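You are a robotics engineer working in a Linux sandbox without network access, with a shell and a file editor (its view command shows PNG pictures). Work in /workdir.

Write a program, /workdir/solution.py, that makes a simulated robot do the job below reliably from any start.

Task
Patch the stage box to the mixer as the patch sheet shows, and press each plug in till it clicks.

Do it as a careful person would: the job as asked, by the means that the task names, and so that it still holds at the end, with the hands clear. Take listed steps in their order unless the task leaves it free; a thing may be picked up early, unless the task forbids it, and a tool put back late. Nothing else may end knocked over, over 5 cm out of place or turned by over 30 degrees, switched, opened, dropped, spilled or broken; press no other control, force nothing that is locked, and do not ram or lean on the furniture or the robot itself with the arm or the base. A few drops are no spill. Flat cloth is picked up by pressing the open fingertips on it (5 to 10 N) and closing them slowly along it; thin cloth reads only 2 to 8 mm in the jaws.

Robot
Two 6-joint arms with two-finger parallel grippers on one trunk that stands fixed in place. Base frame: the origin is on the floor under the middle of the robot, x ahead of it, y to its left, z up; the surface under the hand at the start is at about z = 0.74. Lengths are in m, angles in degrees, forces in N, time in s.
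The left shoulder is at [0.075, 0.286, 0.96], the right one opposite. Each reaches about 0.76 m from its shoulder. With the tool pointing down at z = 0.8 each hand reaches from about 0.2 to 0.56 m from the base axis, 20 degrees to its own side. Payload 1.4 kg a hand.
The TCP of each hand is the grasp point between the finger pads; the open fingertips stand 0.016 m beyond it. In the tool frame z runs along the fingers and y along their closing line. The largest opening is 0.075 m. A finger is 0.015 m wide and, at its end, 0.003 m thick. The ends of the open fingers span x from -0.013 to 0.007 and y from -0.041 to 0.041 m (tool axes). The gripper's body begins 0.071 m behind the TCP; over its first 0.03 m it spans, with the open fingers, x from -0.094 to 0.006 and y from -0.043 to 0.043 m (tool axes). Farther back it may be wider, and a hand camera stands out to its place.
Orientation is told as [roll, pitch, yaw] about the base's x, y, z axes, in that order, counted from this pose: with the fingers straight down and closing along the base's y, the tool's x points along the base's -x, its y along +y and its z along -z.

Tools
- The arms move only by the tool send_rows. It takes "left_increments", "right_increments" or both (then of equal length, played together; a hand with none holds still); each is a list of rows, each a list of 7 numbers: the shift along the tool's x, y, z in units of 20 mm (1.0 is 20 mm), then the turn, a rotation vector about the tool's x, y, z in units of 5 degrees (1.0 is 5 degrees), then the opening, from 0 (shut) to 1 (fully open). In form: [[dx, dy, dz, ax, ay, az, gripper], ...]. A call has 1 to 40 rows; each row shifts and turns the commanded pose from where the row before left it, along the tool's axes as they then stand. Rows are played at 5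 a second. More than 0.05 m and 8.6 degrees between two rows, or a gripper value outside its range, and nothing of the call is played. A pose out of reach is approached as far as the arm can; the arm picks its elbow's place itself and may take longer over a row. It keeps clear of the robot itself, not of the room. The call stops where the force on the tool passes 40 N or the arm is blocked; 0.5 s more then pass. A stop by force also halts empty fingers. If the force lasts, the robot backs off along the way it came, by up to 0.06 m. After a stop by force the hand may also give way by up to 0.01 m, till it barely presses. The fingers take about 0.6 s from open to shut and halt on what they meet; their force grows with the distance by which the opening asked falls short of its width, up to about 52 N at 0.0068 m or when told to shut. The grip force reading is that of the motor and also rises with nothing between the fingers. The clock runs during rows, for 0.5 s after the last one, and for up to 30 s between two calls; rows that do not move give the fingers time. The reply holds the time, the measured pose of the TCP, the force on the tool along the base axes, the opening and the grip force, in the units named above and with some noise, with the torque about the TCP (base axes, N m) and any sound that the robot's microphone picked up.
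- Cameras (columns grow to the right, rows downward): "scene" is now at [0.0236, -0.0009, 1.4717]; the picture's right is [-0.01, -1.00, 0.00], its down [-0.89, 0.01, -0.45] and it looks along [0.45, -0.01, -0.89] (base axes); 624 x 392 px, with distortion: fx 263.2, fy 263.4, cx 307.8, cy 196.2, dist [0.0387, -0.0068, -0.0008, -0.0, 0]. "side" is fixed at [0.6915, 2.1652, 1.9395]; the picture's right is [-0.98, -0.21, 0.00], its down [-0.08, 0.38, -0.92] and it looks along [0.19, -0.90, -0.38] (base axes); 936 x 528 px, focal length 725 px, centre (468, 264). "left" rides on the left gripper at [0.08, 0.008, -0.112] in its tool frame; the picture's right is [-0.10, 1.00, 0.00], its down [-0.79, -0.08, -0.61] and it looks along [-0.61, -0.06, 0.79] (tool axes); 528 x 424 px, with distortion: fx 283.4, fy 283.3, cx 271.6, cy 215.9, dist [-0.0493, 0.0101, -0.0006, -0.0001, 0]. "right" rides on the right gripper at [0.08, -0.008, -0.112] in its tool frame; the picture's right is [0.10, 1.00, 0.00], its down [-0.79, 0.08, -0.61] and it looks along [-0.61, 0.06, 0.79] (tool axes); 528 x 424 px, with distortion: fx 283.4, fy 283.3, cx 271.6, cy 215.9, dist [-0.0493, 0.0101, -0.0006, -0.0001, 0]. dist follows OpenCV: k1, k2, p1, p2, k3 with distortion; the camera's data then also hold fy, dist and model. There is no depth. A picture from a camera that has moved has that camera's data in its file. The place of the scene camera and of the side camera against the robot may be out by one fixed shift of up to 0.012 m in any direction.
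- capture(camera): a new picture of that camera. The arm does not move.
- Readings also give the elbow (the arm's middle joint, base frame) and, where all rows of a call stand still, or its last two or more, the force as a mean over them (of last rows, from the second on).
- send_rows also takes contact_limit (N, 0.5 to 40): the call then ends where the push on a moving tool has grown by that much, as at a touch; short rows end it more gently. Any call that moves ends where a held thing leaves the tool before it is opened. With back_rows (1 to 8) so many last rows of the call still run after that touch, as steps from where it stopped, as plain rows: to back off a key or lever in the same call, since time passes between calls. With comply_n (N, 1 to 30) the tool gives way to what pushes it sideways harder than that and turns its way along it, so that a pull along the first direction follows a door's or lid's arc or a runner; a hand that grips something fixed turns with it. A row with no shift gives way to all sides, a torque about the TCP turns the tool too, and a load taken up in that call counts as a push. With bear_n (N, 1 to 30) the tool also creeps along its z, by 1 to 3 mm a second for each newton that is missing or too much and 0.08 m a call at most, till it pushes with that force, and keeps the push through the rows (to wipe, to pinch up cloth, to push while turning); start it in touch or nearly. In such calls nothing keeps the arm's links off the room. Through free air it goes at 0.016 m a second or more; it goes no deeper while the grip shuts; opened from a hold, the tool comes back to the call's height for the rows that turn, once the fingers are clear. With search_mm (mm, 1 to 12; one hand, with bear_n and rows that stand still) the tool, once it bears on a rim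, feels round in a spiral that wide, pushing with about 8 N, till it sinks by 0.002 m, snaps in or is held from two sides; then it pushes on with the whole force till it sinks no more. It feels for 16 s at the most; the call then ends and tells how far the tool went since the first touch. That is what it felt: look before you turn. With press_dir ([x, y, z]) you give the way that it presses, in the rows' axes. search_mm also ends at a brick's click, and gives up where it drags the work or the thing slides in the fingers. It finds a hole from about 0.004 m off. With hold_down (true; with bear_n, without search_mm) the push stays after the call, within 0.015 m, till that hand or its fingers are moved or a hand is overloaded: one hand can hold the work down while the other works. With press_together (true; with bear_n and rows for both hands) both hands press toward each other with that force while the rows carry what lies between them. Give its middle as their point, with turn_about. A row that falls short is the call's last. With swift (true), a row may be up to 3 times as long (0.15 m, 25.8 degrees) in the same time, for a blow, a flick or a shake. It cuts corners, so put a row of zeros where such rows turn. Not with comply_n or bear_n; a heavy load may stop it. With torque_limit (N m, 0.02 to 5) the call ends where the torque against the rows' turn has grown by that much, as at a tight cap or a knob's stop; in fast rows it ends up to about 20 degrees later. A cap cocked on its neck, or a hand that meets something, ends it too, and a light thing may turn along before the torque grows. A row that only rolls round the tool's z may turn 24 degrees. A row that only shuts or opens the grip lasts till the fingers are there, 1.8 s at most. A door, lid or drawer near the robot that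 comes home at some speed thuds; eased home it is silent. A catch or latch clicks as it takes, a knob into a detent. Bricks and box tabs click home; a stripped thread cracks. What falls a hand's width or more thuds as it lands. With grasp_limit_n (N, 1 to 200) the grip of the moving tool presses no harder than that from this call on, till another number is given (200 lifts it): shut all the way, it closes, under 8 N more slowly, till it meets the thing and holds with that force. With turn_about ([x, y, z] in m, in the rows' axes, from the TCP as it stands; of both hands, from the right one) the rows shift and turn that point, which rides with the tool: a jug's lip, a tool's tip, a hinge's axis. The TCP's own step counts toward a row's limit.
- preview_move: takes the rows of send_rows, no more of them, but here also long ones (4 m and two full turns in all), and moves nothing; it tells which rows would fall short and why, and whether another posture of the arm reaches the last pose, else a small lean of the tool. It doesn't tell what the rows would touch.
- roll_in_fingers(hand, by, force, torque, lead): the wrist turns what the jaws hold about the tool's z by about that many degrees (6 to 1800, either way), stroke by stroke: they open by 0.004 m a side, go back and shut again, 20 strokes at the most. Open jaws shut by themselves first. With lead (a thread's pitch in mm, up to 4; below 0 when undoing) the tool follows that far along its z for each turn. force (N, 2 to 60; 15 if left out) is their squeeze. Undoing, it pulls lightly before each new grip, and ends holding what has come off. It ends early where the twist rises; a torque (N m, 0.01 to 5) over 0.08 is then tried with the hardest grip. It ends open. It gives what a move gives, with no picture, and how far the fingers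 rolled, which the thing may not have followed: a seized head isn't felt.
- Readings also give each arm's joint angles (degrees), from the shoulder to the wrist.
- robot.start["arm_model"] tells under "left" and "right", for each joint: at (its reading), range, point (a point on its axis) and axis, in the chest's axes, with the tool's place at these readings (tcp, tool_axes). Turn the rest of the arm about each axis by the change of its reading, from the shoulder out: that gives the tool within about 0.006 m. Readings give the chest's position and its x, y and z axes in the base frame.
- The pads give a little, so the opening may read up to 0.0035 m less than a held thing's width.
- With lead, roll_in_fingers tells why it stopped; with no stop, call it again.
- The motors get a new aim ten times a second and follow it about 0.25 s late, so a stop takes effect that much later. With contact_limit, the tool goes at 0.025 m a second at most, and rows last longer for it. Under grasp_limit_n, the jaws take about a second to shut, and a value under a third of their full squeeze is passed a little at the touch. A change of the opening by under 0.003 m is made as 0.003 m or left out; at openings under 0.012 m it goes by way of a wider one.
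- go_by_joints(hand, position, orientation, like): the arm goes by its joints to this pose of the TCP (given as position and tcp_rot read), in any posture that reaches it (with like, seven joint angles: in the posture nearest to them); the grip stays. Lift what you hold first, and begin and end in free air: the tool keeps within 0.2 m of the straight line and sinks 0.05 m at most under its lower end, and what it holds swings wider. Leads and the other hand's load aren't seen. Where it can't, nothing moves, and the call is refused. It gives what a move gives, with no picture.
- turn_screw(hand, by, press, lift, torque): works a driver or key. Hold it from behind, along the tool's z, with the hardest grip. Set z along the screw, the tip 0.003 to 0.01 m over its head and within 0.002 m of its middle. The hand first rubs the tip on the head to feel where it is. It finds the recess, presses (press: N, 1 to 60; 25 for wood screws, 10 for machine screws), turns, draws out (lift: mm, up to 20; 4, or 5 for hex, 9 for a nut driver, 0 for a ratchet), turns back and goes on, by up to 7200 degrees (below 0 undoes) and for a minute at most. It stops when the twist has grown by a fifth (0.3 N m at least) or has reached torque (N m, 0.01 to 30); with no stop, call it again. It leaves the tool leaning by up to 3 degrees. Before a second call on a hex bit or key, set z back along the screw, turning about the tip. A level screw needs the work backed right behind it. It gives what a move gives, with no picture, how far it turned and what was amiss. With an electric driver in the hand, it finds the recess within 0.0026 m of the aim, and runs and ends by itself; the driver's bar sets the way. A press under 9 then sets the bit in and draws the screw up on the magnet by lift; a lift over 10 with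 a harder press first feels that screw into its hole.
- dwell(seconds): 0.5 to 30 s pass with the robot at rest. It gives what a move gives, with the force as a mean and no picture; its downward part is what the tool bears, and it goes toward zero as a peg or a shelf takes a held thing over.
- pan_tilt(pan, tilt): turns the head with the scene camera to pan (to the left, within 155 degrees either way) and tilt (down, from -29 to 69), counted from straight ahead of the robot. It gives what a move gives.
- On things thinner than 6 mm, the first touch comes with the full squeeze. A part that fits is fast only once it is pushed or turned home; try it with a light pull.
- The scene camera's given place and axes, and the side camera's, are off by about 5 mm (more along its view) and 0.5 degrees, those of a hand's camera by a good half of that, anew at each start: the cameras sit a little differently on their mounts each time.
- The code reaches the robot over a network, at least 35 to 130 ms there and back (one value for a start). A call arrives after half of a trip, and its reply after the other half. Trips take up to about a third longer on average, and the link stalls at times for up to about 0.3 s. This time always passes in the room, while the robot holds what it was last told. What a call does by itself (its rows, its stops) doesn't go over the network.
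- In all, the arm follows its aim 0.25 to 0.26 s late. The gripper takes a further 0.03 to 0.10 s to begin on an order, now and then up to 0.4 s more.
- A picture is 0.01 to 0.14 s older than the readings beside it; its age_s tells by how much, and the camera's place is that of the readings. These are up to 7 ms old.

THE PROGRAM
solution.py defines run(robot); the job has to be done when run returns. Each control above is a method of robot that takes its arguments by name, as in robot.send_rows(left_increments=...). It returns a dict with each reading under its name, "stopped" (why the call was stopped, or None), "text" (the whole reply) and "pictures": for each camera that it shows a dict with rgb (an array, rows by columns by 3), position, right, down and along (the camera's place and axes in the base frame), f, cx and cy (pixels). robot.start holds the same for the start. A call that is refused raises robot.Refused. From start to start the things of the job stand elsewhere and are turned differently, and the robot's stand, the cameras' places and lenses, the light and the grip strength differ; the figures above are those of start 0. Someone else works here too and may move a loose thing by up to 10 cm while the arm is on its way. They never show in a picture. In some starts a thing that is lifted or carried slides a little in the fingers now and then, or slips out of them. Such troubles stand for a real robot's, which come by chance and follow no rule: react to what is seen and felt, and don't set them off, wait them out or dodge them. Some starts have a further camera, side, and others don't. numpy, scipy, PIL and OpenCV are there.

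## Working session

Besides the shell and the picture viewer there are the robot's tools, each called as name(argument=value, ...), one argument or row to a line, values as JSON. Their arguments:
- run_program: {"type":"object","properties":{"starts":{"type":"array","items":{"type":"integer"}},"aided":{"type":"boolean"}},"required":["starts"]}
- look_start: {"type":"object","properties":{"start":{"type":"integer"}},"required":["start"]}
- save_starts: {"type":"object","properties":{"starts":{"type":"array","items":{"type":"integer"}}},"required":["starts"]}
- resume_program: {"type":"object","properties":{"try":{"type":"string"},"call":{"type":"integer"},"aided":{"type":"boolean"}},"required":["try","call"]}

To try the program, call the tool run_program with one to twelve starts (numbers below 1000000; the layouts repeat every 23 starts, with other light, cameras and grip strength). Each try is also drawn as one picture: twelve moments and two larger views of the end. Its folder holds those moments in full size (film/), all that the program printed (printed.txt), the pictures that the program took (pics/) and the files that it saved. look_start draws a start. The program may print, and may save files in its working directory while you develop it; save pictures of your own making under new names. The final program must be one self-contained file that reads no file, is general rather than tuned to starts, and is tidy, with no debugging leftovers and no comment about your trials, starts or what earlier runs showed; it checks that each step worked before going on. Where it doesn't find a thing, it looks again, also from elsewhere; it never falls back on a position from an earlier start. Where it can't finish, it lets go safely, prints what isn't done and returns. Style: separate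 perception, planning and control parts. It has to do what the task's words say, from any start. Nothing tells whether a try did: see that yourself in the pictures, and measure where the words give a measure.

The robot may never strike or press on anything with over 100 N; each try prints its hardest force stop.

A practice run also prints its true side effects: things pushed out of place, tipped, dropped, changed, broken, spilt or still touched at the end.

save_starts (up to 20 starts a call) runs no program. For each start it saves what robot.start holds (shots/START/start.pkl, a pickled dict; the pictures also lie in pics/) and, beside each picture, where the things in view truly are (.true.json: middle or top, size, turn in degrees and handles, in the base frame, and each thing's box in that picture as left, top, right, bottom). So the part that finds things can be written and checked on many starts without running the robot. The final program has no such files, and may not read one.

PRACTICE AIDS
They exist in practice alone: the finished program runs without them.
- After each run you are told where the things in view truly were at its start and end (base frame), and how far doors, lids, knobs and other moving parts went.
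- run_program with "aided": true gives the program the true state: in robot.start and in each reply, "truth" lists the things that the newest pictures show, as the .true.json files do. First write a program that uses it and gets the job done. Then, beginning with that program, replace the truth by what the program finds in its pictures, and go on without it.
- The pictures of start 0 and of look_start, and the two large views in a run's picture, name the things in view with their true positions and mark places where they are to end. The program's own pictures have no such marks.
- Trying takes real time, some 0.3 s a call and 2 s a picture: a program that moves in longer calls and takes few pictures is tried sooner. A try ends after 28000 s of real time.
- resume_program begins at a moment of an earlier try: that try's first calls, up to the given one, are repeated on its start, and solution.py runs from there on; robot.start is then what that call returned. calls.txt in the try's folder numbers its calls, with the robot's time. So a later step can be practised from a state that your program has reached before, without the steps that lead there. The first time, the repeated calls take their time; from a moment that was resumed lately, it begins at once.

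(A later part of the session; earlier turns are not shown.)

```bash
cd /workdir && cat src/50_calibration.py src/60_space.py src/70_control.py
```

```text
# ======================================================================================================================
# Perception: where the hands truly are
# ======================================================================================================================

def weight_torques(hand, joints):
    """Rough torques (N m) that the arm's weight puts on its joints."""
    tool, links = arm_links(hand, joints[..., None, :] + 1e-5 * np.eye(7, 6, -1))
    energy = 9.81 * (links[..., 1:, 2] @ (0.6, 0.5, 0.9, 0.75) + 0.35 * tool[..., 2, 3])
    return (energy[..., :1] - energy[..., 1:]) / 1e-5


class Calibration:
    """The errors of each arm (joint offsets, sag, the camera's seat) and the places of the panels, fitted together to
    all views of the panels. A panel that has been moved gets a new place."""

    SPREADS = np.r_[[2.5 * DEG] * 6, [0.15 * DEG] * 3, [0.5 * DEG] * 3, 2 * MM, 2 * MM, 3.5 * MM, [0.3 * DEG] * 3]

    def __init__(self):
        self.errors = np.zeros((2, 18))
        self.places = np.zeros((0, 4))
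        self.place_of = {}
        self.sights = {hand: [] for hand in HANDS}
        self.mount_fits = {}

    def true_joints(self, hand, read, errors=None):
        errors = self.errors[HANDS.index(hand)] if errors is None else errors
        return read + errors[:6] + errors[6:12] * weight_torques(hand, read)

    def read_joints(self, hand, true):
        return 2 * true - self.true_joints(hand, true)

    def mount(self, hand, errors=None):
        return CAMERA_MOUNT[hand] @ step_pose((self.errors[HANDS.index(hand)] if errors is None else errors)[12:])

    def panel(self, name):
        return self._place_poses(self.places)[self.place_of[name]]

    def table(self):
        return np.median(self.places[:, 2]) - PANEL_HEIGHT if len(self.places) else NOMINAL_TABLE

    @staticmethod
    def _place_poses(places):
        return frame(turn_about(Z, places[:, 3]), places[:, :3])

    def add_sight(self, hand, read, camera, name, fit, moved=False):
        """Takes in a panel's fit, made with the camera at the given pose and the joints as read."""
        if moved or name not in self.place_of:
            self.place_of[name] = len(self.places)
            self.places = np.vstack([self.places, [*fit.pose[:3, 3], np.arctan2(fit.pose[1, 0], fit.pose[0, 0])]])
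        play = np.linalg.inv(springs(0.6 * MM, 0.12 * DEG, inverse(fit.pose) @ camera))
        whitening = np.linalg.inv(np.linalg.cholesky(4 * fit.covariance() + play))
        self.sights[hand].append((read, self.place_of[name], inverse(camera) @ fit.pose, whitening))

    def _misfits(self, values):
        """Whitened errors in rows of six: first those of the sights, then those against what is known beforehand."""
        errors, places = values[:36].reshape(2, 18), values[36:].reshape(-1, 4)
        seen, known = [], [errors / self.SPREADS]
        for hand, error in zip(HANDS, errors):
            if self.sights[hand]:
                read, place, sight, whitening = map(np.array, zip(*self.sights[hand]))
                camera = forward(hand, self.true_joints(hand, read, error)) @ self.mount(hand, error)
                seen.append((whitening @ step_between(camera @ sight, self._place_poses(places)[place])[..., None])[..., 0])
            if hand in self.mount_fits:
                fit = self.mount_fits[hand]
                covariance = 4 * fit.covariance() + np.linalg.inv(springs(0.4 * MM, 0.1 * DEG))
                step = step_between(fit.pose, CAMERA_MOUNT[hand] @ inverse(self.mount(hand, error)))
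                known.append(np.linalg.solve(np.linalg.cholesky(covariance), step))
        known += [(places[:1, 2] - NOMINAL_TABLE - PANEL_HEIGHT) / (4 * MM), np.diff(places[:, 2]) / (0.5 * MM)]
        return np.vstack(seen), np.concatenate([part.ravel() for part in known])

    def solve(self, rounds=3):
        """Refits everything; returns how badly each sight fits."""
        values = np.r_[self.errors.ravel(), self.places.ravel()]
        for _ in range(rounds):
            seen, known = self._misfits(values)
            weights = np.r_[np.repeat((1 + (seen ** 2).sum(1) / 25) ** -0.5, 6), np.ones(len(known))]
            misfit = np.r_[seen.ravel(), known]
            jacobian = np.array([np.concatenate([part.ravel() for part in self._misfits(values + 1e-6 * axis)]) - misfit
                                 for axis in np.eye(len(values))]).T / 1e-6
            values = values - np.linalg.lstsq(jacobian * weights[:, None], misfit * weights, rcond=None)[0]
        self.errors, self.places = values[:36].reshape(2, 18), values[36:].reshape(-1, 4)
        return np.linalg.norm(self._misfits(values)[0], axis=1)


# ======================================================================================================================
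# Planning: free space and routes
# ======================================================================================================================

ROBOT_BODY = [Solid(box_corners((-0.3, 0.166), (-0.5, 0.5), (0.78, 0.862))),
              Solid(box_corners((-0.3, 0.12), (-0.42, 0.42), (0.86, 1.02))),
              Solid(box_corners((-0.3, 0.07), (-0.1, 0.1), (0.5, 1.6)))]
PANEL_SOLIDS = {name: Solid(box_corners(PANEL_X[name], (-PANEL_HALF_WIDTH, PANEL_HALF_WIDTH), (-PANEL_HEIGHT, 0)))
                for name in PANELS}
KNOBS = box_corners((-52 * MM, -77 * MM, -107 * MM, -122 * MM, -137 * MM), SOCKET_Y, (-1 * MM,))
PLUG_SPINE = np.linspace(-5 * MM, TAIL - 5 * MM, 6)[:, None] * Z
CORD_LENGTH = 0.42
HELD_OPENING = 19 * MM


def ramp(value, good, bad):
    """0 at a good value and better, 1 at a bad one, and growing as a square."""
    return np.maximum((value - good) / (bad - good), 0) ** 2


@lru_cache(maxsize=None)
def gripper_points(hand, millimetres):
    return np.vstack([solid.points for solid in gripper_solids(hand, millimetres)])


class Posture:
    """An arm at many joint angles (n x 6): points on its gripper, and balls that stand for its links and its load."""

    def __init__(self, hand, joints, opening, grasp=None):
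        self.hand, self.joints, self.opening = hand, np.atleast_2d(joints), opening
        self.tool, links = arm_links(hand, self.joints)
        self.points = apply(self.tool, gripper_points(hand, round(opening / MM)))
        _, elbow, root, end, wrist = np.moveaxis(links, 1, 0)
        self.balls = np.stack([elbow, wrist] + [root + share * (end - root) for share in np.linspace(0, 1, 7)], 1)
        self.radii = np.array([0.045, 0.042] + [0.04] * 7)
        if grasp is not None:
            self.balls = np.concatenate([self.balls, apply(self.tool @ inverse(grasp), PLUG_SPINE)], 1)
            self.radii = np.r_[self.radii, [PLUG_RADIUS] * len(PLUG_SPINE)]

    def gap_to_points(self, points, radii=0.0):
        return (gripper_gap(self.hand, self.opening, apply(inverse(self.tool), points)) - radii).min(-1)

    def gap_to_arm(self, other):
        apart = np.linalg.norm(self.balls[:, :, None] - other.balls[:, None], axis=-1) - self.radii[:, None] - other.radii
        gaps = [apart.min((1, 2))]
        near = np.linalg.norm(self.tool[:, :3, 3] - other.tool[:, :3, 3], axis=-1).min() < 0.42
        for a, b in ((self, other), (other, self)):
            gaps += [a.gap_to_points(b.balls, b.radii)] + ([a.gap_to_points(b.points)] if near else [])
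        return np.min(np.broadcast_arrays(*gaps), 0)


class Room:
    """What stands in the arms' way: the table, the panels, the sheet, the plugs that are in and the robot's trunk."""

    def __init__(self, calibration):
        self.calibration = calibration
        self.sheet = Solid(box_corners((0.56, 0.9), (-0.4, 0.3), (0.7, 1.08)))
        self.seated = []

    def keep_off_sheet(self):
        self.sheet = Solid(apply(self.calibration.panel("stage box"), np.array(
            [(x + .3 * z, y, z) for x in (.075, .3) for y in (-.3, .3) for z in (-.05, .28)])))

    def gap(self, posture):
        """The arm's distance from everything but the table. The robot keeps off its own body by its joints as read."""
        as_read = forward(posture.hand, self.calibration.read_joints(posture.hand, posture.joints))
        solids = [(posture.tool @ inverse(as_read), solid) for solid in ROBOT_BODY] + [(np.eye(4), self.sheet)]
        solids += [(self.calibration.panel(name), PANEL_SOLIDS[name]) for name in self.calibration.place_of]
        gaps = []
        for pose, solid in solids:
            gaps.append(solid.gap(apply(inverse(pose), posture.points)).min(1))
            gaps.append((solid.gap(apply(inverse(pose), posture.balls)) - posture.radii).min(1))
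        bumps = [apply(plug.socket(self.calibration), PLUG_SPINE) for plug in self.seated]
        bumps += [apply(self.calibration.panel("mixer"), KNOBS)] if "mixer" in self.calibration.place_of else []
        if bumps:
            bumps = np.vstack(bumps)
            gaps.append(posture.gap_to_points(bumps, PLUG_RADIUS))
            gaps.append((np.linalg.norm(posture.balls[:, :, None] - bumps, axis=-1).min(2) - posture.radii).min(1) - PLUG_RADIUS)
        return np.min(gaps, 0)

    def gap_to_panels(self, points):
        return np.min([PANEL_SOLIDS[name].gap(apply(inverse(self.calibration.panel(name)), points)) for name in PANELS], 0)

    def ground(self, point):
        """The height of what lies under a point."""
        table = self.calibration.table()
        return table + PANEL_HEIGHT * (self.gap_to_panels(np.r_[point[:2], table + 0.02]) < 0)

    def height(self, posture, tips=True):
        """The arm's height over the table, with or without its fingertips."""
        counted = tips | (gripper_points(posture.hand, round(posture.opening / MM))[:, 2] < -20 * MM)
        lowest = np.minimum(posture.points[:, counted, 2].min(1), (posture.balls[..., 2] - posture.radii).min(1))
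        return lowest - self.calibration.table()

    def depth_in_cords(self, posture):
        """How deep the gripper is in the space in which cords lie and arch."""
        depth = 0.05 - self.height(posture)
        for plug in self.seated:
            offset = posture.points - plug.socket(self.calibration)[:3, 3]
            depth = np.maximum(depth, np.minimum(0.16 - offset[..., 2], 0.12 - np.hypot(offset[..., 0], offset[..., 1])).max(1))
        return np.maximum(depth, 0)


def joint_line(a, b, step):
    count = max(1, int(np.ceil(np.abs((b - a) * (1.5, 1.5, 1.5, 1, 1, 1)).max() / step)))
    return a + np.arange(1, count + 1)[:, None] / count * (b - a)


def plan_route(room, hand, start, goal, opening, other, grasp=None, leash=None):
    """Joint angles to pass through on the way to the goal, clear of the room and of the other arm's posture.

    With a plug in the hand, `leash` is the point to which its cord leads.
    """
    def measures(joints):
        posture = Posture(hand, joints, opening, grasp)
        gap = np.minimum(np.minimum(room.gap(posture), room.height(posture)), posture.gap_to_arm(other))
        reach = np.zeros(len(gap))
        if leash is not None:
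            reach = np.linalg.norm(apply(posture.tool @ inverse(grasp), TAIL * Z) - leash, axis=-1)
        return gap, room.depth_in_cords(posture), reach

    def raised(pose, height):
        return shift(z=max(height - pose[2, 3], 0.02)) @ pose

    end_gaps, _, end_reaches = measures(np.array([start, goal]))
    first, last = forward(hand, start), forward(hand, goal)
    middle, table = forward(hand, (start + goal) / 2), room.calibration.table()
    drawn_back = first @ shift(z=-0.06), last @ shift(z=-0.06)
    options = [[], drawn_back[:1], drawn_back[1:]]
    for height in table + np.array([0.15, 0.22, 0.29]):
        options += [[raised(first, height)], [raised(last, height)], [raised(middle, height)],
                    [raised(first, height), raised(last, height)]]
    random, plain = np.random.default_rng(0), len(options)
    for poses in [[middle], [first, last], drawn_back[:1], drawn_back, [first], [first, middle, last]] * 20:
        options.append([frame(position=random.normal((0, 0.03 * SIDE[hand], 0.05), 0.05)) @ pose
                        @ frame(turn(random.normal(0, 0.2, 3))) for pose in poses])
    best, least = None, np.inf
    for number, vias in enumerate(options):
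        if number >= plain and least < np.inf and not best[1]:
            break
        joints, margins = solve_joints(hand, np.array(vias).reshape(-1, 4, 4))
        corners = [start, *joints, goal]
        length = np.linalg.norm(np.diff(corners, axis=0), axis=1).sum()
        if (margins < 3 * DEG).any() or length > least:
            continue
        path = np.vstack([joint_line(a, b, 5 * DEG) for a, b in zip(corners, corners[1:])])
        gap, depth, reach = measures(path)
        tools = forward(hand, path)
        allowed = np.min([max(end_gap, -5 * MM) + 0.15 * separation(end, tools)[0] - 2 * MM
                          for end, end_gap in zip((first, last), end_gaps)] + [np.full(len(path), 0.025)], 0)
        stretch = np.maximum(reach - max(end_reaches.max(), CORD_LENGTH - 0.06), 0).max()
        crowding = np.maximum(allowed - gap, 0).max()
        cost = length + 3 * depth.sum() + 60 * stretch + 200 * crowding
        if (gap > np.minimum(allowed, 6 * MM)).all() and cost < least:
            best, least = (corners[1:], crowding > 5 * MM or stretch > 0.02), cost
    if best is None:
        raise Trouble(f"no free way for the {hand} arm")
    return best[0]


GAZE = unit(np.array([-0.33, 0, 0.94]))


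def camera_views(hand, target, distance, rotations):
    """Tool poses, one for each rotation, that show a point above the fingers in the hand's picture."""
    return frame(rotations, target - rotations @ CAMERA_MOUNT[hand][:3, 3] - distance * (rotations @ GAZE))


def plan_view(room, hand, target, distance, rotation, other, roll_weight=0.3):
    """Joint angles for a look at a point, as near as may be to the wished distance and tool rotation, and their cost."""
    random = np.random.default_rng(0)
    turns = np.vstack([np.zeros(3), random.normal(0, 1, (600, 3)) * random.uniform(0.05, 0.5, (600, 1))])
    farther = np.r_[0, random.uniform(0, 1, 600) ** 3 * 0.12]
    rotations = rotation @ turn(turns)
    joints, margins = solve_joints(hand, camera_views(hand, target, (distance + farther)[:, None], rotations))
    costs = (np.linalg.norm(rotations @ GAZE - rotation @ GAZE, axis=1) + roll_weight * np.linalg.norm(turns, axis=1)
             + 5 * farther + ramp(margins, 15 * DEG, 4 * DEG))
    order = [k for k in np.argsort(costs)[:120] if margins[k] > 6 * DEG]
    if not order:
        return None, np.inf
    posture = Posture(hand, joints[order], FULL_OPENING)
    gap = np.minimum(np.minimum(room.gap(posture), room.height(posture)), posture.gap_to_arm(other))
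    costs = np.where(gap > 0.02, costs[order] + 10 * room.depth_in_cords(posture), np.inf)
    return joints[order[costs.argmin()]], costs.min()


# ======================================================================================================================
# Control
# ======================================================================================================================

ROW_UNITS = np.r_[[20 * MM] * 3, [5 * DEG] * 3]
JOINT_FRICTION = np.array([0.16, 0.3, 0.14, 0.18, 0.22, 0.16]) * DEG
JOINT_STIFFNESS = np.array([80, 80, 80, 10, 10, 10])
PLUG_WIDTHS = (15 * MM, 22 * MM)


class Arms:
    """Moves the arms and takes their pictures. Joints and poses are the true ones, as far as the calibration knows.

    The robot takes steps from its last commanded pose, so that pose (the aim) is kept track of. Each joint's aim leads
    its goal by what friction will hold it back.
    """

    def __init__(self, robot, calibration):
        self.robot, self.calibration, self.reading = robot, calibration, robot.start
        self.aims = {hand: self._read_pose(hand) for hand in HANDS}
        self.leads = {hand: np.zeros(6) for hand in HANDS}
        self.grips = {hand: FULL_OPENING for hand in HANDS}

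    def _read_pose(self, hand):
        return frame(tool_rotation(*self.reading[f"{hand}_tcp_rot"]), self.reading[f"{hand}_position"])

    def _read_joints(self, hand):
        return solve_joints(hand, self._read_pose(hand))[0]

    def joints(self, hand):
        return self.calibration.true_joints(hand, self._read_joints(hand))

    def tool(self, hand):
        return forward(hand, self.joints(hand))

    def opening(self, hand):
        return max(self.reading[f"{hand}_gripper_width"], 0.0)

    def force(self, hand):
        return np.array(self.reading[f"{hand}_contact_force"])

    def holds_plug(self, hand):
        return self.grips[hand] == 0 and PLUG_WIDTHS[0] < self.opening(hand) < PLUG_WIDTHS[1]

    def heard_click(self):
        return any("snap" in line or "click" in line for line in self.reading["text"].splitlines() if line.startswith("heard"))

    def picture(self, hand):
        picture = Picture(self.robot.capture(camera=hand)["pictures"][hand])
        picture.hand, picture.read = hand, solve_joints(hand, picture.pose @ inverse(CAMERA_MOUNT[hand]))[0]
        return self.place(picture)

    def place(self, picture):
        """Sets the camera and the grippers of the newest picture where the calibration puts them."""
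        hand, other = picture.hand, OTHER[picture.hand]
        picture.tool = forward(hand, self.calibration.true_joints(hand, picture.read))
        picture.pose = picture.tool @ self.calibration.mount(hand)
        picture.grippers = [(hand, picture.tool, self.opening(hand)), (other, self.tool(other), self.opening(other))]
        return picture

    def _send(self, hand, steps, **options):
        rows = [[*map(float, step / ROW_UNITS), self.grips[hand] / FULL_OPENING] for step in steps]
        try:
            self.reading = self.robot.send_rows(**{f"{hand}_increments": rows}, **options)
        except self.robot.Refused as refusal:
            raise Trouble(f"the {hand} arm refused a move: {refusal}") from refusal

    def _take_up_aim(self, hand):
        self.aims[hand] = forward(hand, self._read_joints(hand) + self.leads[hand])

    def grip(self, hand, opening):
        """Sets the fingers; 0 shuts them with their full force."""
        if opening != self.grips[hand]:
            self.grips[hand] = opening
            self._send(hand, np.zeros((3, 6)))

    def follow(self, hand, path, pace=1.0, **options):
        """Goes along closely spaced joint angles. Returns whether the arm got to their end."""
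        read = np.vstack([self._read_joints(hand), self.calibration.read_joints(hand, path)])
        distance, angle = separation(*(forward(hand, part) for part in (read[:-1], read[1:])))
        progress = np.r_[0, np.cumsum(np.maximum(distance / 0.032, angle / (6 * DEG)))] / pace
        marks = np.linspace(0, progress[-1], int(progress[-1]) + 2)
        read = np.stack([np.interp(marks, progress, column) for column in read.T], 1)
        for start in range(0, len(read) - 1, 39):
            part, aims = read[start:start + 40], [self.aims[hand]]
            for before, joints in zip(part, part[1:]):
                self.leads[hand] = np.clip(self.leads[hand] + 3 * (joints - before), -JOINT_FRICTION, JOINT_FRICTION)
                aims.append(forward(hand, joints + self.leads[hand]))
            self._send(hand, step_between(np.array(aims), np.array(aims[1:] + aims[-1:])), **options)
            miss = step_between(forward(hand, part[-1]), self._read_pose(hand))
            self.aims[hand] = aims[-1] @ step_pose(0.35 * miss)
            if self.reading["stopped"] or np.linalg.norm(miss[:3]) > 15 * MM:
                self._take_up_aim(hand)
                return False
        return True

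    def travel(self, hand, corners, pace=1.0):
        corners = [self.joints(hand), *corners]
        if not self.follow(hand, np.vstack([joint_line(a, b, DEG) for a, b in zip(corners, corners[1:])]), pace):
            raise Trouble(f"the {hand} arm was held up on its way")

    def move(self, hand, goal, pace=0.5, **options):
        """Takes the tool straight to a pose, or as far as it reaches. Returns whether it got there."""
        path, margins = solve_joints(hand, straight_path(self.tool(hand), goal, 20))
        reached = np.cumprod(margins > min(0, margins[0] - 0.2 * DEG)).astype(bool)
        return reached.any() and self.follow(hand, path[reached], pace, **options) and reached.all()

    def settle(self, hand, goal, tolerance, point=np.zeros(3), way=Z, tries=5):
        """Goes to a pose and corrects till a point of the tool is that near its place across the given way."""
        for _ in range(tries):
            if not self.move(hand, goal):
                raise Trouble(f"the {hand} hand did not get to its place")
            miss = apply(inverse(goal) @ self.tool(hand), point) - point
            if np.linalg.norm(np.cross(miss, way)) < tolerance and abs(miss @ way) < 2 * tolerance:
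                break

    def push(self, hand, pose, point, force):
        """Aims the soft joints so that the tool, standing at a pose, pushes with a force through one of its points."""
        joints = self.calibration.read_joints(hand, solve_joints(hand, pose)[0])
        points = apply(forward(hand, joints + 1e-5 * np.eye(7, 6, -1)), point)
        loaded = joints + (points[1:] - points[0]) @ force / 1e-5 / JOINT_STIFFNESS
        aims = [self.aims[hand], *forward(hand, joint_line(solve_joints(hand, self.aims[hand])[0], loaded, 1.5 * DEG))]
        self._send(hand, step_between(np.array(aims), np.array(aims[1:] + aims[-1:])))
        self.aims[hand], self.leads[hand] = aims[-1], np.zeros(6)
        if self.reading["stopped"]:
            self._take_up_aim(hand)
```

```bash
cd /workdir && cat src/65_grasps.py
```

```text
# ======================================================================================================================
# Planning: grasps, hand-overs and insertions
# ======================================================================================================================
# A grasp is the tool's pose in the plug's frame. A plug goes in from a grasp of its rear with the camera facing the
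# stripe. Two hands fit on one plug only if one has its rear and the other its front, so they take turns at the ends.

FRONT, REAR = 7 * MM, 35 * MM
PICK_SHAPES = [(FRONT, (90, 102, 114, 125, 135), (38, 29, 24)), (REAR, (60, 72, 85, 100), (38, 29, 24))]
CRAMPED_PICK_SHAPES = [(-1 * MM, (75, 90, 105), (29, 24)), (21 * MM, (75, 95), (29, 24)), (42 * MM, (70, 90), (29, 24)),
                       (TAIL + 8 * MM, (70, 90, 110), (26, 15)), (TAIL + 20 * MM, (70, 90, 110), (30, 20))]
MOVING_ASIDE = 6
TAKING_OPENING, LEAVING_OPENING, BACK_OFF = 44 * MM, 32 * MM, 50 * MM


def grasp_pose(along, lean, bearing, depth=10 * MM):
    """The fingers cross the plug's axis `along` it and reach `depth` past it. They lean from the way the nose points
    by `lean` (below 0: with the camera toward the cord) and come from `bearing` round the axis, counted from the stripe."""
    rotation = turn((bearing + np.pi * (lean < 0)) * Z) @ turn((np.pi - lean) * Y)
    crossing = np.array([1.5 * MM, 0, FINGERTIP - (depth - 5.5 * MM * abs(np.cos(lean))) / abs(np.sin(lean))])
    return frame(rotation, along * Z - rotation @ crossing)


def holds_rear(grasp):
    return apply(grasp, 8 * MM * Z)[2] > (FRONT + REAR) / 2


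def holds_cord(grasp):
    return apply(grasp, 8 * MM * Z)[2] > TAIL


REAR_GRASPS = np.array([grasp_pose(REAR, lean * DEG, bearing * DEG) for lean in (32, 45)
                        for bearing in (0, 15, -15, 30, -30, 45, -45, 75, -75, 110, -110, 145, -145, 180)])
FRONT_GRASPS = np.array([grasp_pose(FRONT, lean * DEG, bearing * DEG) for lean in (-100, -120, -140)
                         for bearing in range(0, 360, 30)])


def meeting_poses(count=14000):
    """Poses of a plug in the air between the hands."""
    random = np.random.default_rng(0)
    return frame(Rotation.random(count, random).as_matrix(), random.uniform((0.3, -0.26, 0.92), (0.48, 0.26, 1.05), (count, 3)))


def posture_cost(hand, tools):
    """How awkward tool poses are: near a joint limit, near the trunk or low; infinite out of reach."""
    margin = solve_joints(hand, tools)[1]
    camera, wrist = apply(tools, CAMERA_MOUNT[hand][:3, 3]), apply(tools, -TCP_FROM_WRIST)
    lowest = np.minimum(camera[..., 2], wrist[..., 2] - 0.04)
    cost = (0.5 * ramp(margin, 35 * DEG, 8 * DEG) + ramp(np.minimum(camera[..., 0], wrist[..., 0]), 0.2, 0.15)
            + 0.5 * ramp(lowest, 0.93, 0.85))
    return np.where(margin > 8 * DEG, cost, np.inf)


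def grasps_gap(giver, held, grasps):
    """The least distance between the two grippers while each of the grasps takes over from the one held."""
    taker, gaps = OTHER[giver], []
    for back, away, openings in ((0, 0, (HELD_OPENING, TAKING_OPENING)), (0.025, 0, (HELD_OPENING, TAKING_OPENING)),
                                 (0, 0, (LEAVING_OPENING, HELD_OPENING)), (0, 0.025, (LEAVING_OPENING, HELD_OPENING))):
        relative = shift(z=away) @ inverse(held) @ grasps @ shift(z=-back)
        for hand, pose, opening, others in ((giver, relative, *openings), (taker, inverse(relative), *openings[::-1])):
            gaps.append(gripper_gap(hand, opening, apply(pose, gripper_points(OTHER[hand], round(others / MM)))).min(1))
    return np.min(gaps, 0)


class GraspPlanner:
    """Finds the cheapest way, through hand-overs, from a grasp of a plug to its socket."""

    MEETINGS = meeting_poses()
    known_costs, known_gaps = {}, {}

    def __init__(self, room, socket, leash, setbacks):
        """`leash` is the point to which the plug's cord leads. After setbacks the choices get a random part, so that
        what has failed is not simply tried again."""
        self.room, self.socket, self.leash = room, socket, leash
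        self.random, self.doubt = np.random.default_rng(setbacks), min(0.5 * setbacks, 2.5)
        self.place_costs = self.place_cost(self.MEETINGS)
        self.values = {}

    def whim(self):
        return self.random.uniform(0, self.doubt)

    def place_cost(self, poses):
        to_leash = self.leash - apply(poses, TAIL * Z)
        lead = np.linalg.norm(to_leash, axis=-1) + 0.03 * (1 - (unit(to_leash) * poses[..., :3, 2]).sum(-1))
        return (ramp(lead, 0.29, CORD_LENGTH - 0.06) + ramp(lead, CORD_LENGTH - 0.05, CORD_LENGTH - 0.035)
                + 0.3 * (1 - poses[..., 0, 2]) + 0.15 * separation(poses, self.socket)[1])

    def insertion_cost(self, hand, grasp):
        """Infinite where the plug cannot be put in, and seen going in, from this grasp."""
        camera = apply(grasp, CAMERA_MOUNT[hand][:3, 3])
        bearing = np.arctan2(-camera[1], -camera[0])
        if abs(bearing) > 58 * DEG or not 0.035 < camera[2] < 0.135 or not holds_rear(grasp):
            return np.inf
        joints, margins = solve_joints(hand, np.array([shift(z=-3 * MM), shift(z=0.045)]) @ self.socket @ grasp)
        if margins.min() < 4 * DEG:
            return np.inf
        gap = self.room.gap(Posture(hand, joints, LEAVING_OPENING)).min()
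        if gap < 2 * MM:
            return np.inf
        return ramp(margins.min(), 25 * DEG, 4 * DEG) + ramp(gap, 12 * MM, 2 * MM) + 0.6 * ramp(abs(bearing), 0, 50 * DEG)

    def meeting_costs(self, hand, grasp, remember):
        key = hand, grasp.tobytes()
        costs = self.known_costs.get(key)
        if costs is None:
            costs = posture_cost(hand, self.MEETINGS @ grasp).astype(np.float32)
        if remember:
            self.known_costs[key] = costs
        return costs

    def hand_overs(self, giver, held, depth, remember=False):
        """The grasps that can take over from the one held, each with the cost from here to the socket, best first."""
        taker, grasps = OTHER[giver], FRONT_GRASPS if holds_rear(held) else REAR_GRASPS
        onward = np.array([self.value(taker, grasp, depth - 1, True) for grasp in grasps])
        if not np.isfinite(onward).any():
            return []
        key = giver, held.tobytes()
        gaps = self.known_gaps[key] if key in self.known_gaps else grasps_gap(giver, held, grasps)
        if remember:
            self.known_gaps[key] = gaps
        giving = self.meeting_costs(giver, held, remember) + self.place_costs
        options = [(1 + rest + ramp(gap, 10 * MM, 3 * MM) + (giving + self.meeting_costs(taker, grasp, True)).min(), grasp)
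                   for grasp, gap, rest in zip(grasps, gaps, onward) if gap > 3 * MM and rest < np.inf]
        return sorted((option for option in options if option[0] < np.inf), key=lambda option: option[0])

    def value(self, hand, grasp, depth=3, remember=False):
        """The cost from a grasp to the socket, with at most so many hand-overs."""
        key = hand, grasp.tobytes(), depth
        if key not in self.values:
            cost = self.insertion_cost(hand, grasp) if depth < 2 else self.value(hand, grasp, depth - 2, remember)
            if depth > 0 and cost > 2.5 + 1.5 * (depth > 1) and holds_rear(grasp) == (depth % 2 == 0):
                cost = min([cost] + [option[0] for option in self.hand_overs(hand, grasp, depth, remember)[:1]])
            self.values[key] = cost
        return self.values[key]

    def cost_to_go(self, hand, grasp):
        return self.value(hand, grasp, 2 if holds_rear(grasp) else 3)

    def meeting(self, giver, held, grasp, near=None):
        """The best pose of the plug for a hand-over (rather near the given one), and its cost."""
        taker = OTHER[giver]

        def costs_of(poses):
            costs = posture_cost(giver, poses @ held) + posture_cost(taker, poses @ grasp) + self.place_cost(poses)
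            costs += 0.3 * (posture_cost(giver, poses @ held @ shift(z=-BACK_OFF)) + posture_cost(taker, poses @ grasp @ shift(z=-BACK_OFF)))
            if near is not None:
                distance, angle = separation(near, poses)
                costs += 3 * distance + 0.3 * angle
            return costs

        def checked(poses, count):
            costs = costs_of(poses)
            order = [k for k in np.argsort(costs)[:count] if costs[k] < np.inf]
            poses, costs = poses[order], costs[order]
            for back in (0, BACK_OFF) if order else ():
                giving, taking = (Posture(hand, solve_joints(hand, poses @ tool @ shift(z=-back))[0], TAKING_OPENING)
                                  for hand, tool in ((giver, held), (taker, grasp)))
                links = np.linalg.norm(giving.balls[:, :, None] - taking.balls[:, None], axis=-1).min((1, 2)) - 0.085
                gap = np.min([links, self.room.gap(giving), self.room.gap(taking), giving.gap_to_points(taking.balls, taking.radii),
                              taking.gap_to_points(giving.balls, giving.radii)], 0)
                costs = costs + np.where(gap > 0.012, 0.5 * ramp(gap, 0.04, 0.012), np.inf)
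                costs += 3 * (self.room.depth_in_cords(giving) + self.room.depth_in_cords(taking))
            order = np.argsort(costs)
            return poses[order], costs[order]

        poses, costs = checked(self.MEETINGS if near is None else np.concatenate([near[None], self.MEETINGS]), 60)
        for size in (1.0, 0.6, 0.3):
            if len(poses):
                seeds = np.repeat(poses[:6], 150, 0)
                steps = self.random.normal(0, size, (len(seeds), 6)) * ([0.025] * 3 + [0.2] * 3)
                steps[::150] = 0
                poses, costs = checked(seeds @ step_pose(steps), 50)
        return (poses[0], costs[0]) if len(poses) else (None, np.inf)

    def next_hand_over(self, giver, held, near=None):
        """The other hand's grasp and the plug's pose for the next hand-over."""
        best, least = None, np.inf
        options = self.hand_overs(giver, held, 2 if holds_rear(held) else 3)
        giving = self.meeting_costs(giver, held, False) + self.place_costs
        for number, (cost, grasp) in enumerate(options[:12]):
            if number >= 4 and best is not None:
                break
            pose, meeting_cost = self.meeting(giver, held, grasp, near)
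            cost += self.whim() + meeting_cost - (giving + self.meeting_costs(OTHER[giver], grasp, True)).min()
            if cost < least:
                best, least = (grasp, pose), cost
        if best is None:
            raise Trouble("no way to pass the plug to the other hand")
        return best

    def picks(self, pose, neighbours, failed):
        """Ways to pick up a plug at a pose, as (cost, hand, grasp, opening), best first. `neighbours` are points in
        other plugs that lie about, and `failed` are grasps that did not work. Where the plug lies cramped it may be
        taken anywhere, even by its cord, to be moved aside first."""
        ranked, options = [], []
        for shapes in (PICK_SHAPES, CRAMPED_PICK_SHAPES):
            if ranked and ranked[0][0] < 5.5:
                break
            options = sorted((option for shape in shapes for option in self.picks_of_shape(pose, neighbours, *shape)),
                             key=lambda option: option[0])
            for cost, hand, grasp, opening in options:
                if cost < (ranked[0][0] - 1 if ranked else np.inf):
                    cost += sum(2.5 * np.exp(-(np.linalg.norm(grasp[:3, 3] - other[:3, 3]) / 0.01) ** 2) for other in failed)
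                    cost += MOVING_ASIDE + 1 if holds_cord(grasp) else min(self.cost_to_go(hand, grasp), MOVING_ASIDE)
                    ranked = sorted(ranked + [(cost, hand, grasp, opening)], key=lambda option: option[0])
        return ranked

    def picks_of_shape(self, pose, neighbours, along, leans, openings):
        up, lying, crossing = np.arctan2(-pose[2, 1], -pose[2, 0]), abs(pose[2, 2]) < 0.3, apply(pose, along * Z)
        room_below = crossing[2] - self.room.ground(crossing) - 1.0 * MM
        leans, tilts = (a.ravel() * DEG for a in np.meshgrid(np.outer(leans, (1, -1)), (0, 13, -13, 25, -25) if lying
                                                              else (0, 30, -30, 60, -60, 90, -90)))
        grasps = np.array([grasp_pose(along, lean, up + tilt, np.clip(room_below - 0.012 * abs(np.sin(tilt)), 5 * MM, 0.01))
                           for lean, tilt in zip(leans, tilts)])
        tools = np.stack([pose @ grasps, pose @ grasps @ shift(z=-0.022), pose @ grasps @ shift(z=-BACK_OFF),
                          shift(z=0.06) @ pose @ grasps])
        for hand in HANDS:
            joints, margins = solve_joints(hand, tools)
            usable = np.flatnonzero(margins.min(0) > 4 * DEG)
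            if len(usable):
                crowding = np.array([self.crowding(Posture(hand, joints[:3, usable].reshape(-1, 6), opening * MM), neighbours)
                                     .reshape(3, -1).max(0) + 0.4 * rank ** 2 for rank, opening in enumerate(openings)])
                costs = (crowding.min(0) + ramp(margins[:, usable].min(0), 15 * DEG, 4 * DEG)
                         + np.abs(tilts[usable]) * (3 if lying else 0.5) + 1.5 * ramp(np.abs(leans[usable]), 110 * DEG, 160 * DEG))
                for k, cost, rank in zip(usable, costs, crowding.argmin(0)):
                    yield cost + self.whim(), hand, grasps[k], openings[rank] * MM

    def crowding(self, posture, neighbours):
        """The cost of how near an arm, down at the table, comes to other things."""
        gap = np.minimum(self.room.gap(posture), self.room.height(posture, tips=False))
        to_plugs = posture.gap_to_points(neighbours, PLUG_RADIUS) if len(neighbours) else 1
        return np.where(gap > -1 * MM, ramp(gap, 0.01, 1 * MM) + np.minimum(1.5 * ramp(to_plugs, 5 * MM, 1 * MM), 14), np.inf)

    def way_aside(self, pose, neighbours):
        """A level shift that takes a plug to a nearby open place on the table."""
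        ways = (np.arange(0.04, 0.3, 0.02)[:, None, None] * ring(np.arange(24) * 15 * DEG)).reshape(-1, 3)
        spines = apply(pose, PLUG_SPINE) * (1, 1, 0) + (self.room.calibration.table() + PLUG_RADIUS) * Z + ways[:, None]
        costs = (4 * np.linalg.norm(ways, axis=1) + 3 * ramp(self.room.gap_to_panels(spines).min(1), 0.07, 0.03)
                 + ramp(np.linalg.norm(spines[:, -1] - self.leash, axis=1), 0.3, CORD_LENGTH - 0.07)
                 + 5 * ramp(np.abs(apply(inverse(self.room.calibration.panel("mixer")), spines)[..., 0] + 0.04).max(1), 0.09, 0.13))
        if len(neighbours):
            costs += 2 * ramp(np.linalg.norm(spines[:, :, None] - neighbours, axis=-1).min((1, 2)), 0.06, 0.03)
        return ways[costs.argmin()]

    def resting_place(self, hand, held, now, neighbours):
        """A pose beside the mixer at which the plug can be let go, lying or with its nose on the table."""
        count, table = 3000, self.room.calibration.table()
        slopes = self.random.uniform(0, 50 * DEG, count)
        spots = self.random.uniform((-0.1, 0.21, 0), (0.05, 0.33, 0), (count, 3))
        spots[::2, 1] *= -1
        spots = apply(self.room.calibration.panel("mixer"), spots)
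        spots[:, 2] = table + 3 * MM + PLUG_RADIUS * np.cos(slopes) + 0.045 * np.sin(slopes)
        poses = (lying_poses(spots, self.random.uniform(-np.pi, np.pi, count), slopes)
                 @ frame(turn(-np.arctan2(held[1, 2], held[0, 2]) * Z)))
        joints, margins = solve_joints(hand, np.stack([poses @ held, poses @ held @ shift(z=-BACK_OFF)]))
        distance, angle = separation(now, poses)
        costs = self.place_cost(poses) + ramp(margins.min(0), 20 * DEG, 5 * DEG) + slopes + 3 * distance + 0.2 * angle
        if len(neighbours):
            costs += ramp(np.linalg.norm(spots[:, None] - neighbours, axis=-1).min(1), 0.07, 0.04)
        for k in np.argsort(costs)[:300]:
            if margins[:, k].min() > 4 * DEG and self.crowding(Posture(hand, joints[:, k], LEAVING_OPENING), neighbours).max() < 1:
                return poses[k]
        raise Trouble("no place to put the plug down")
```

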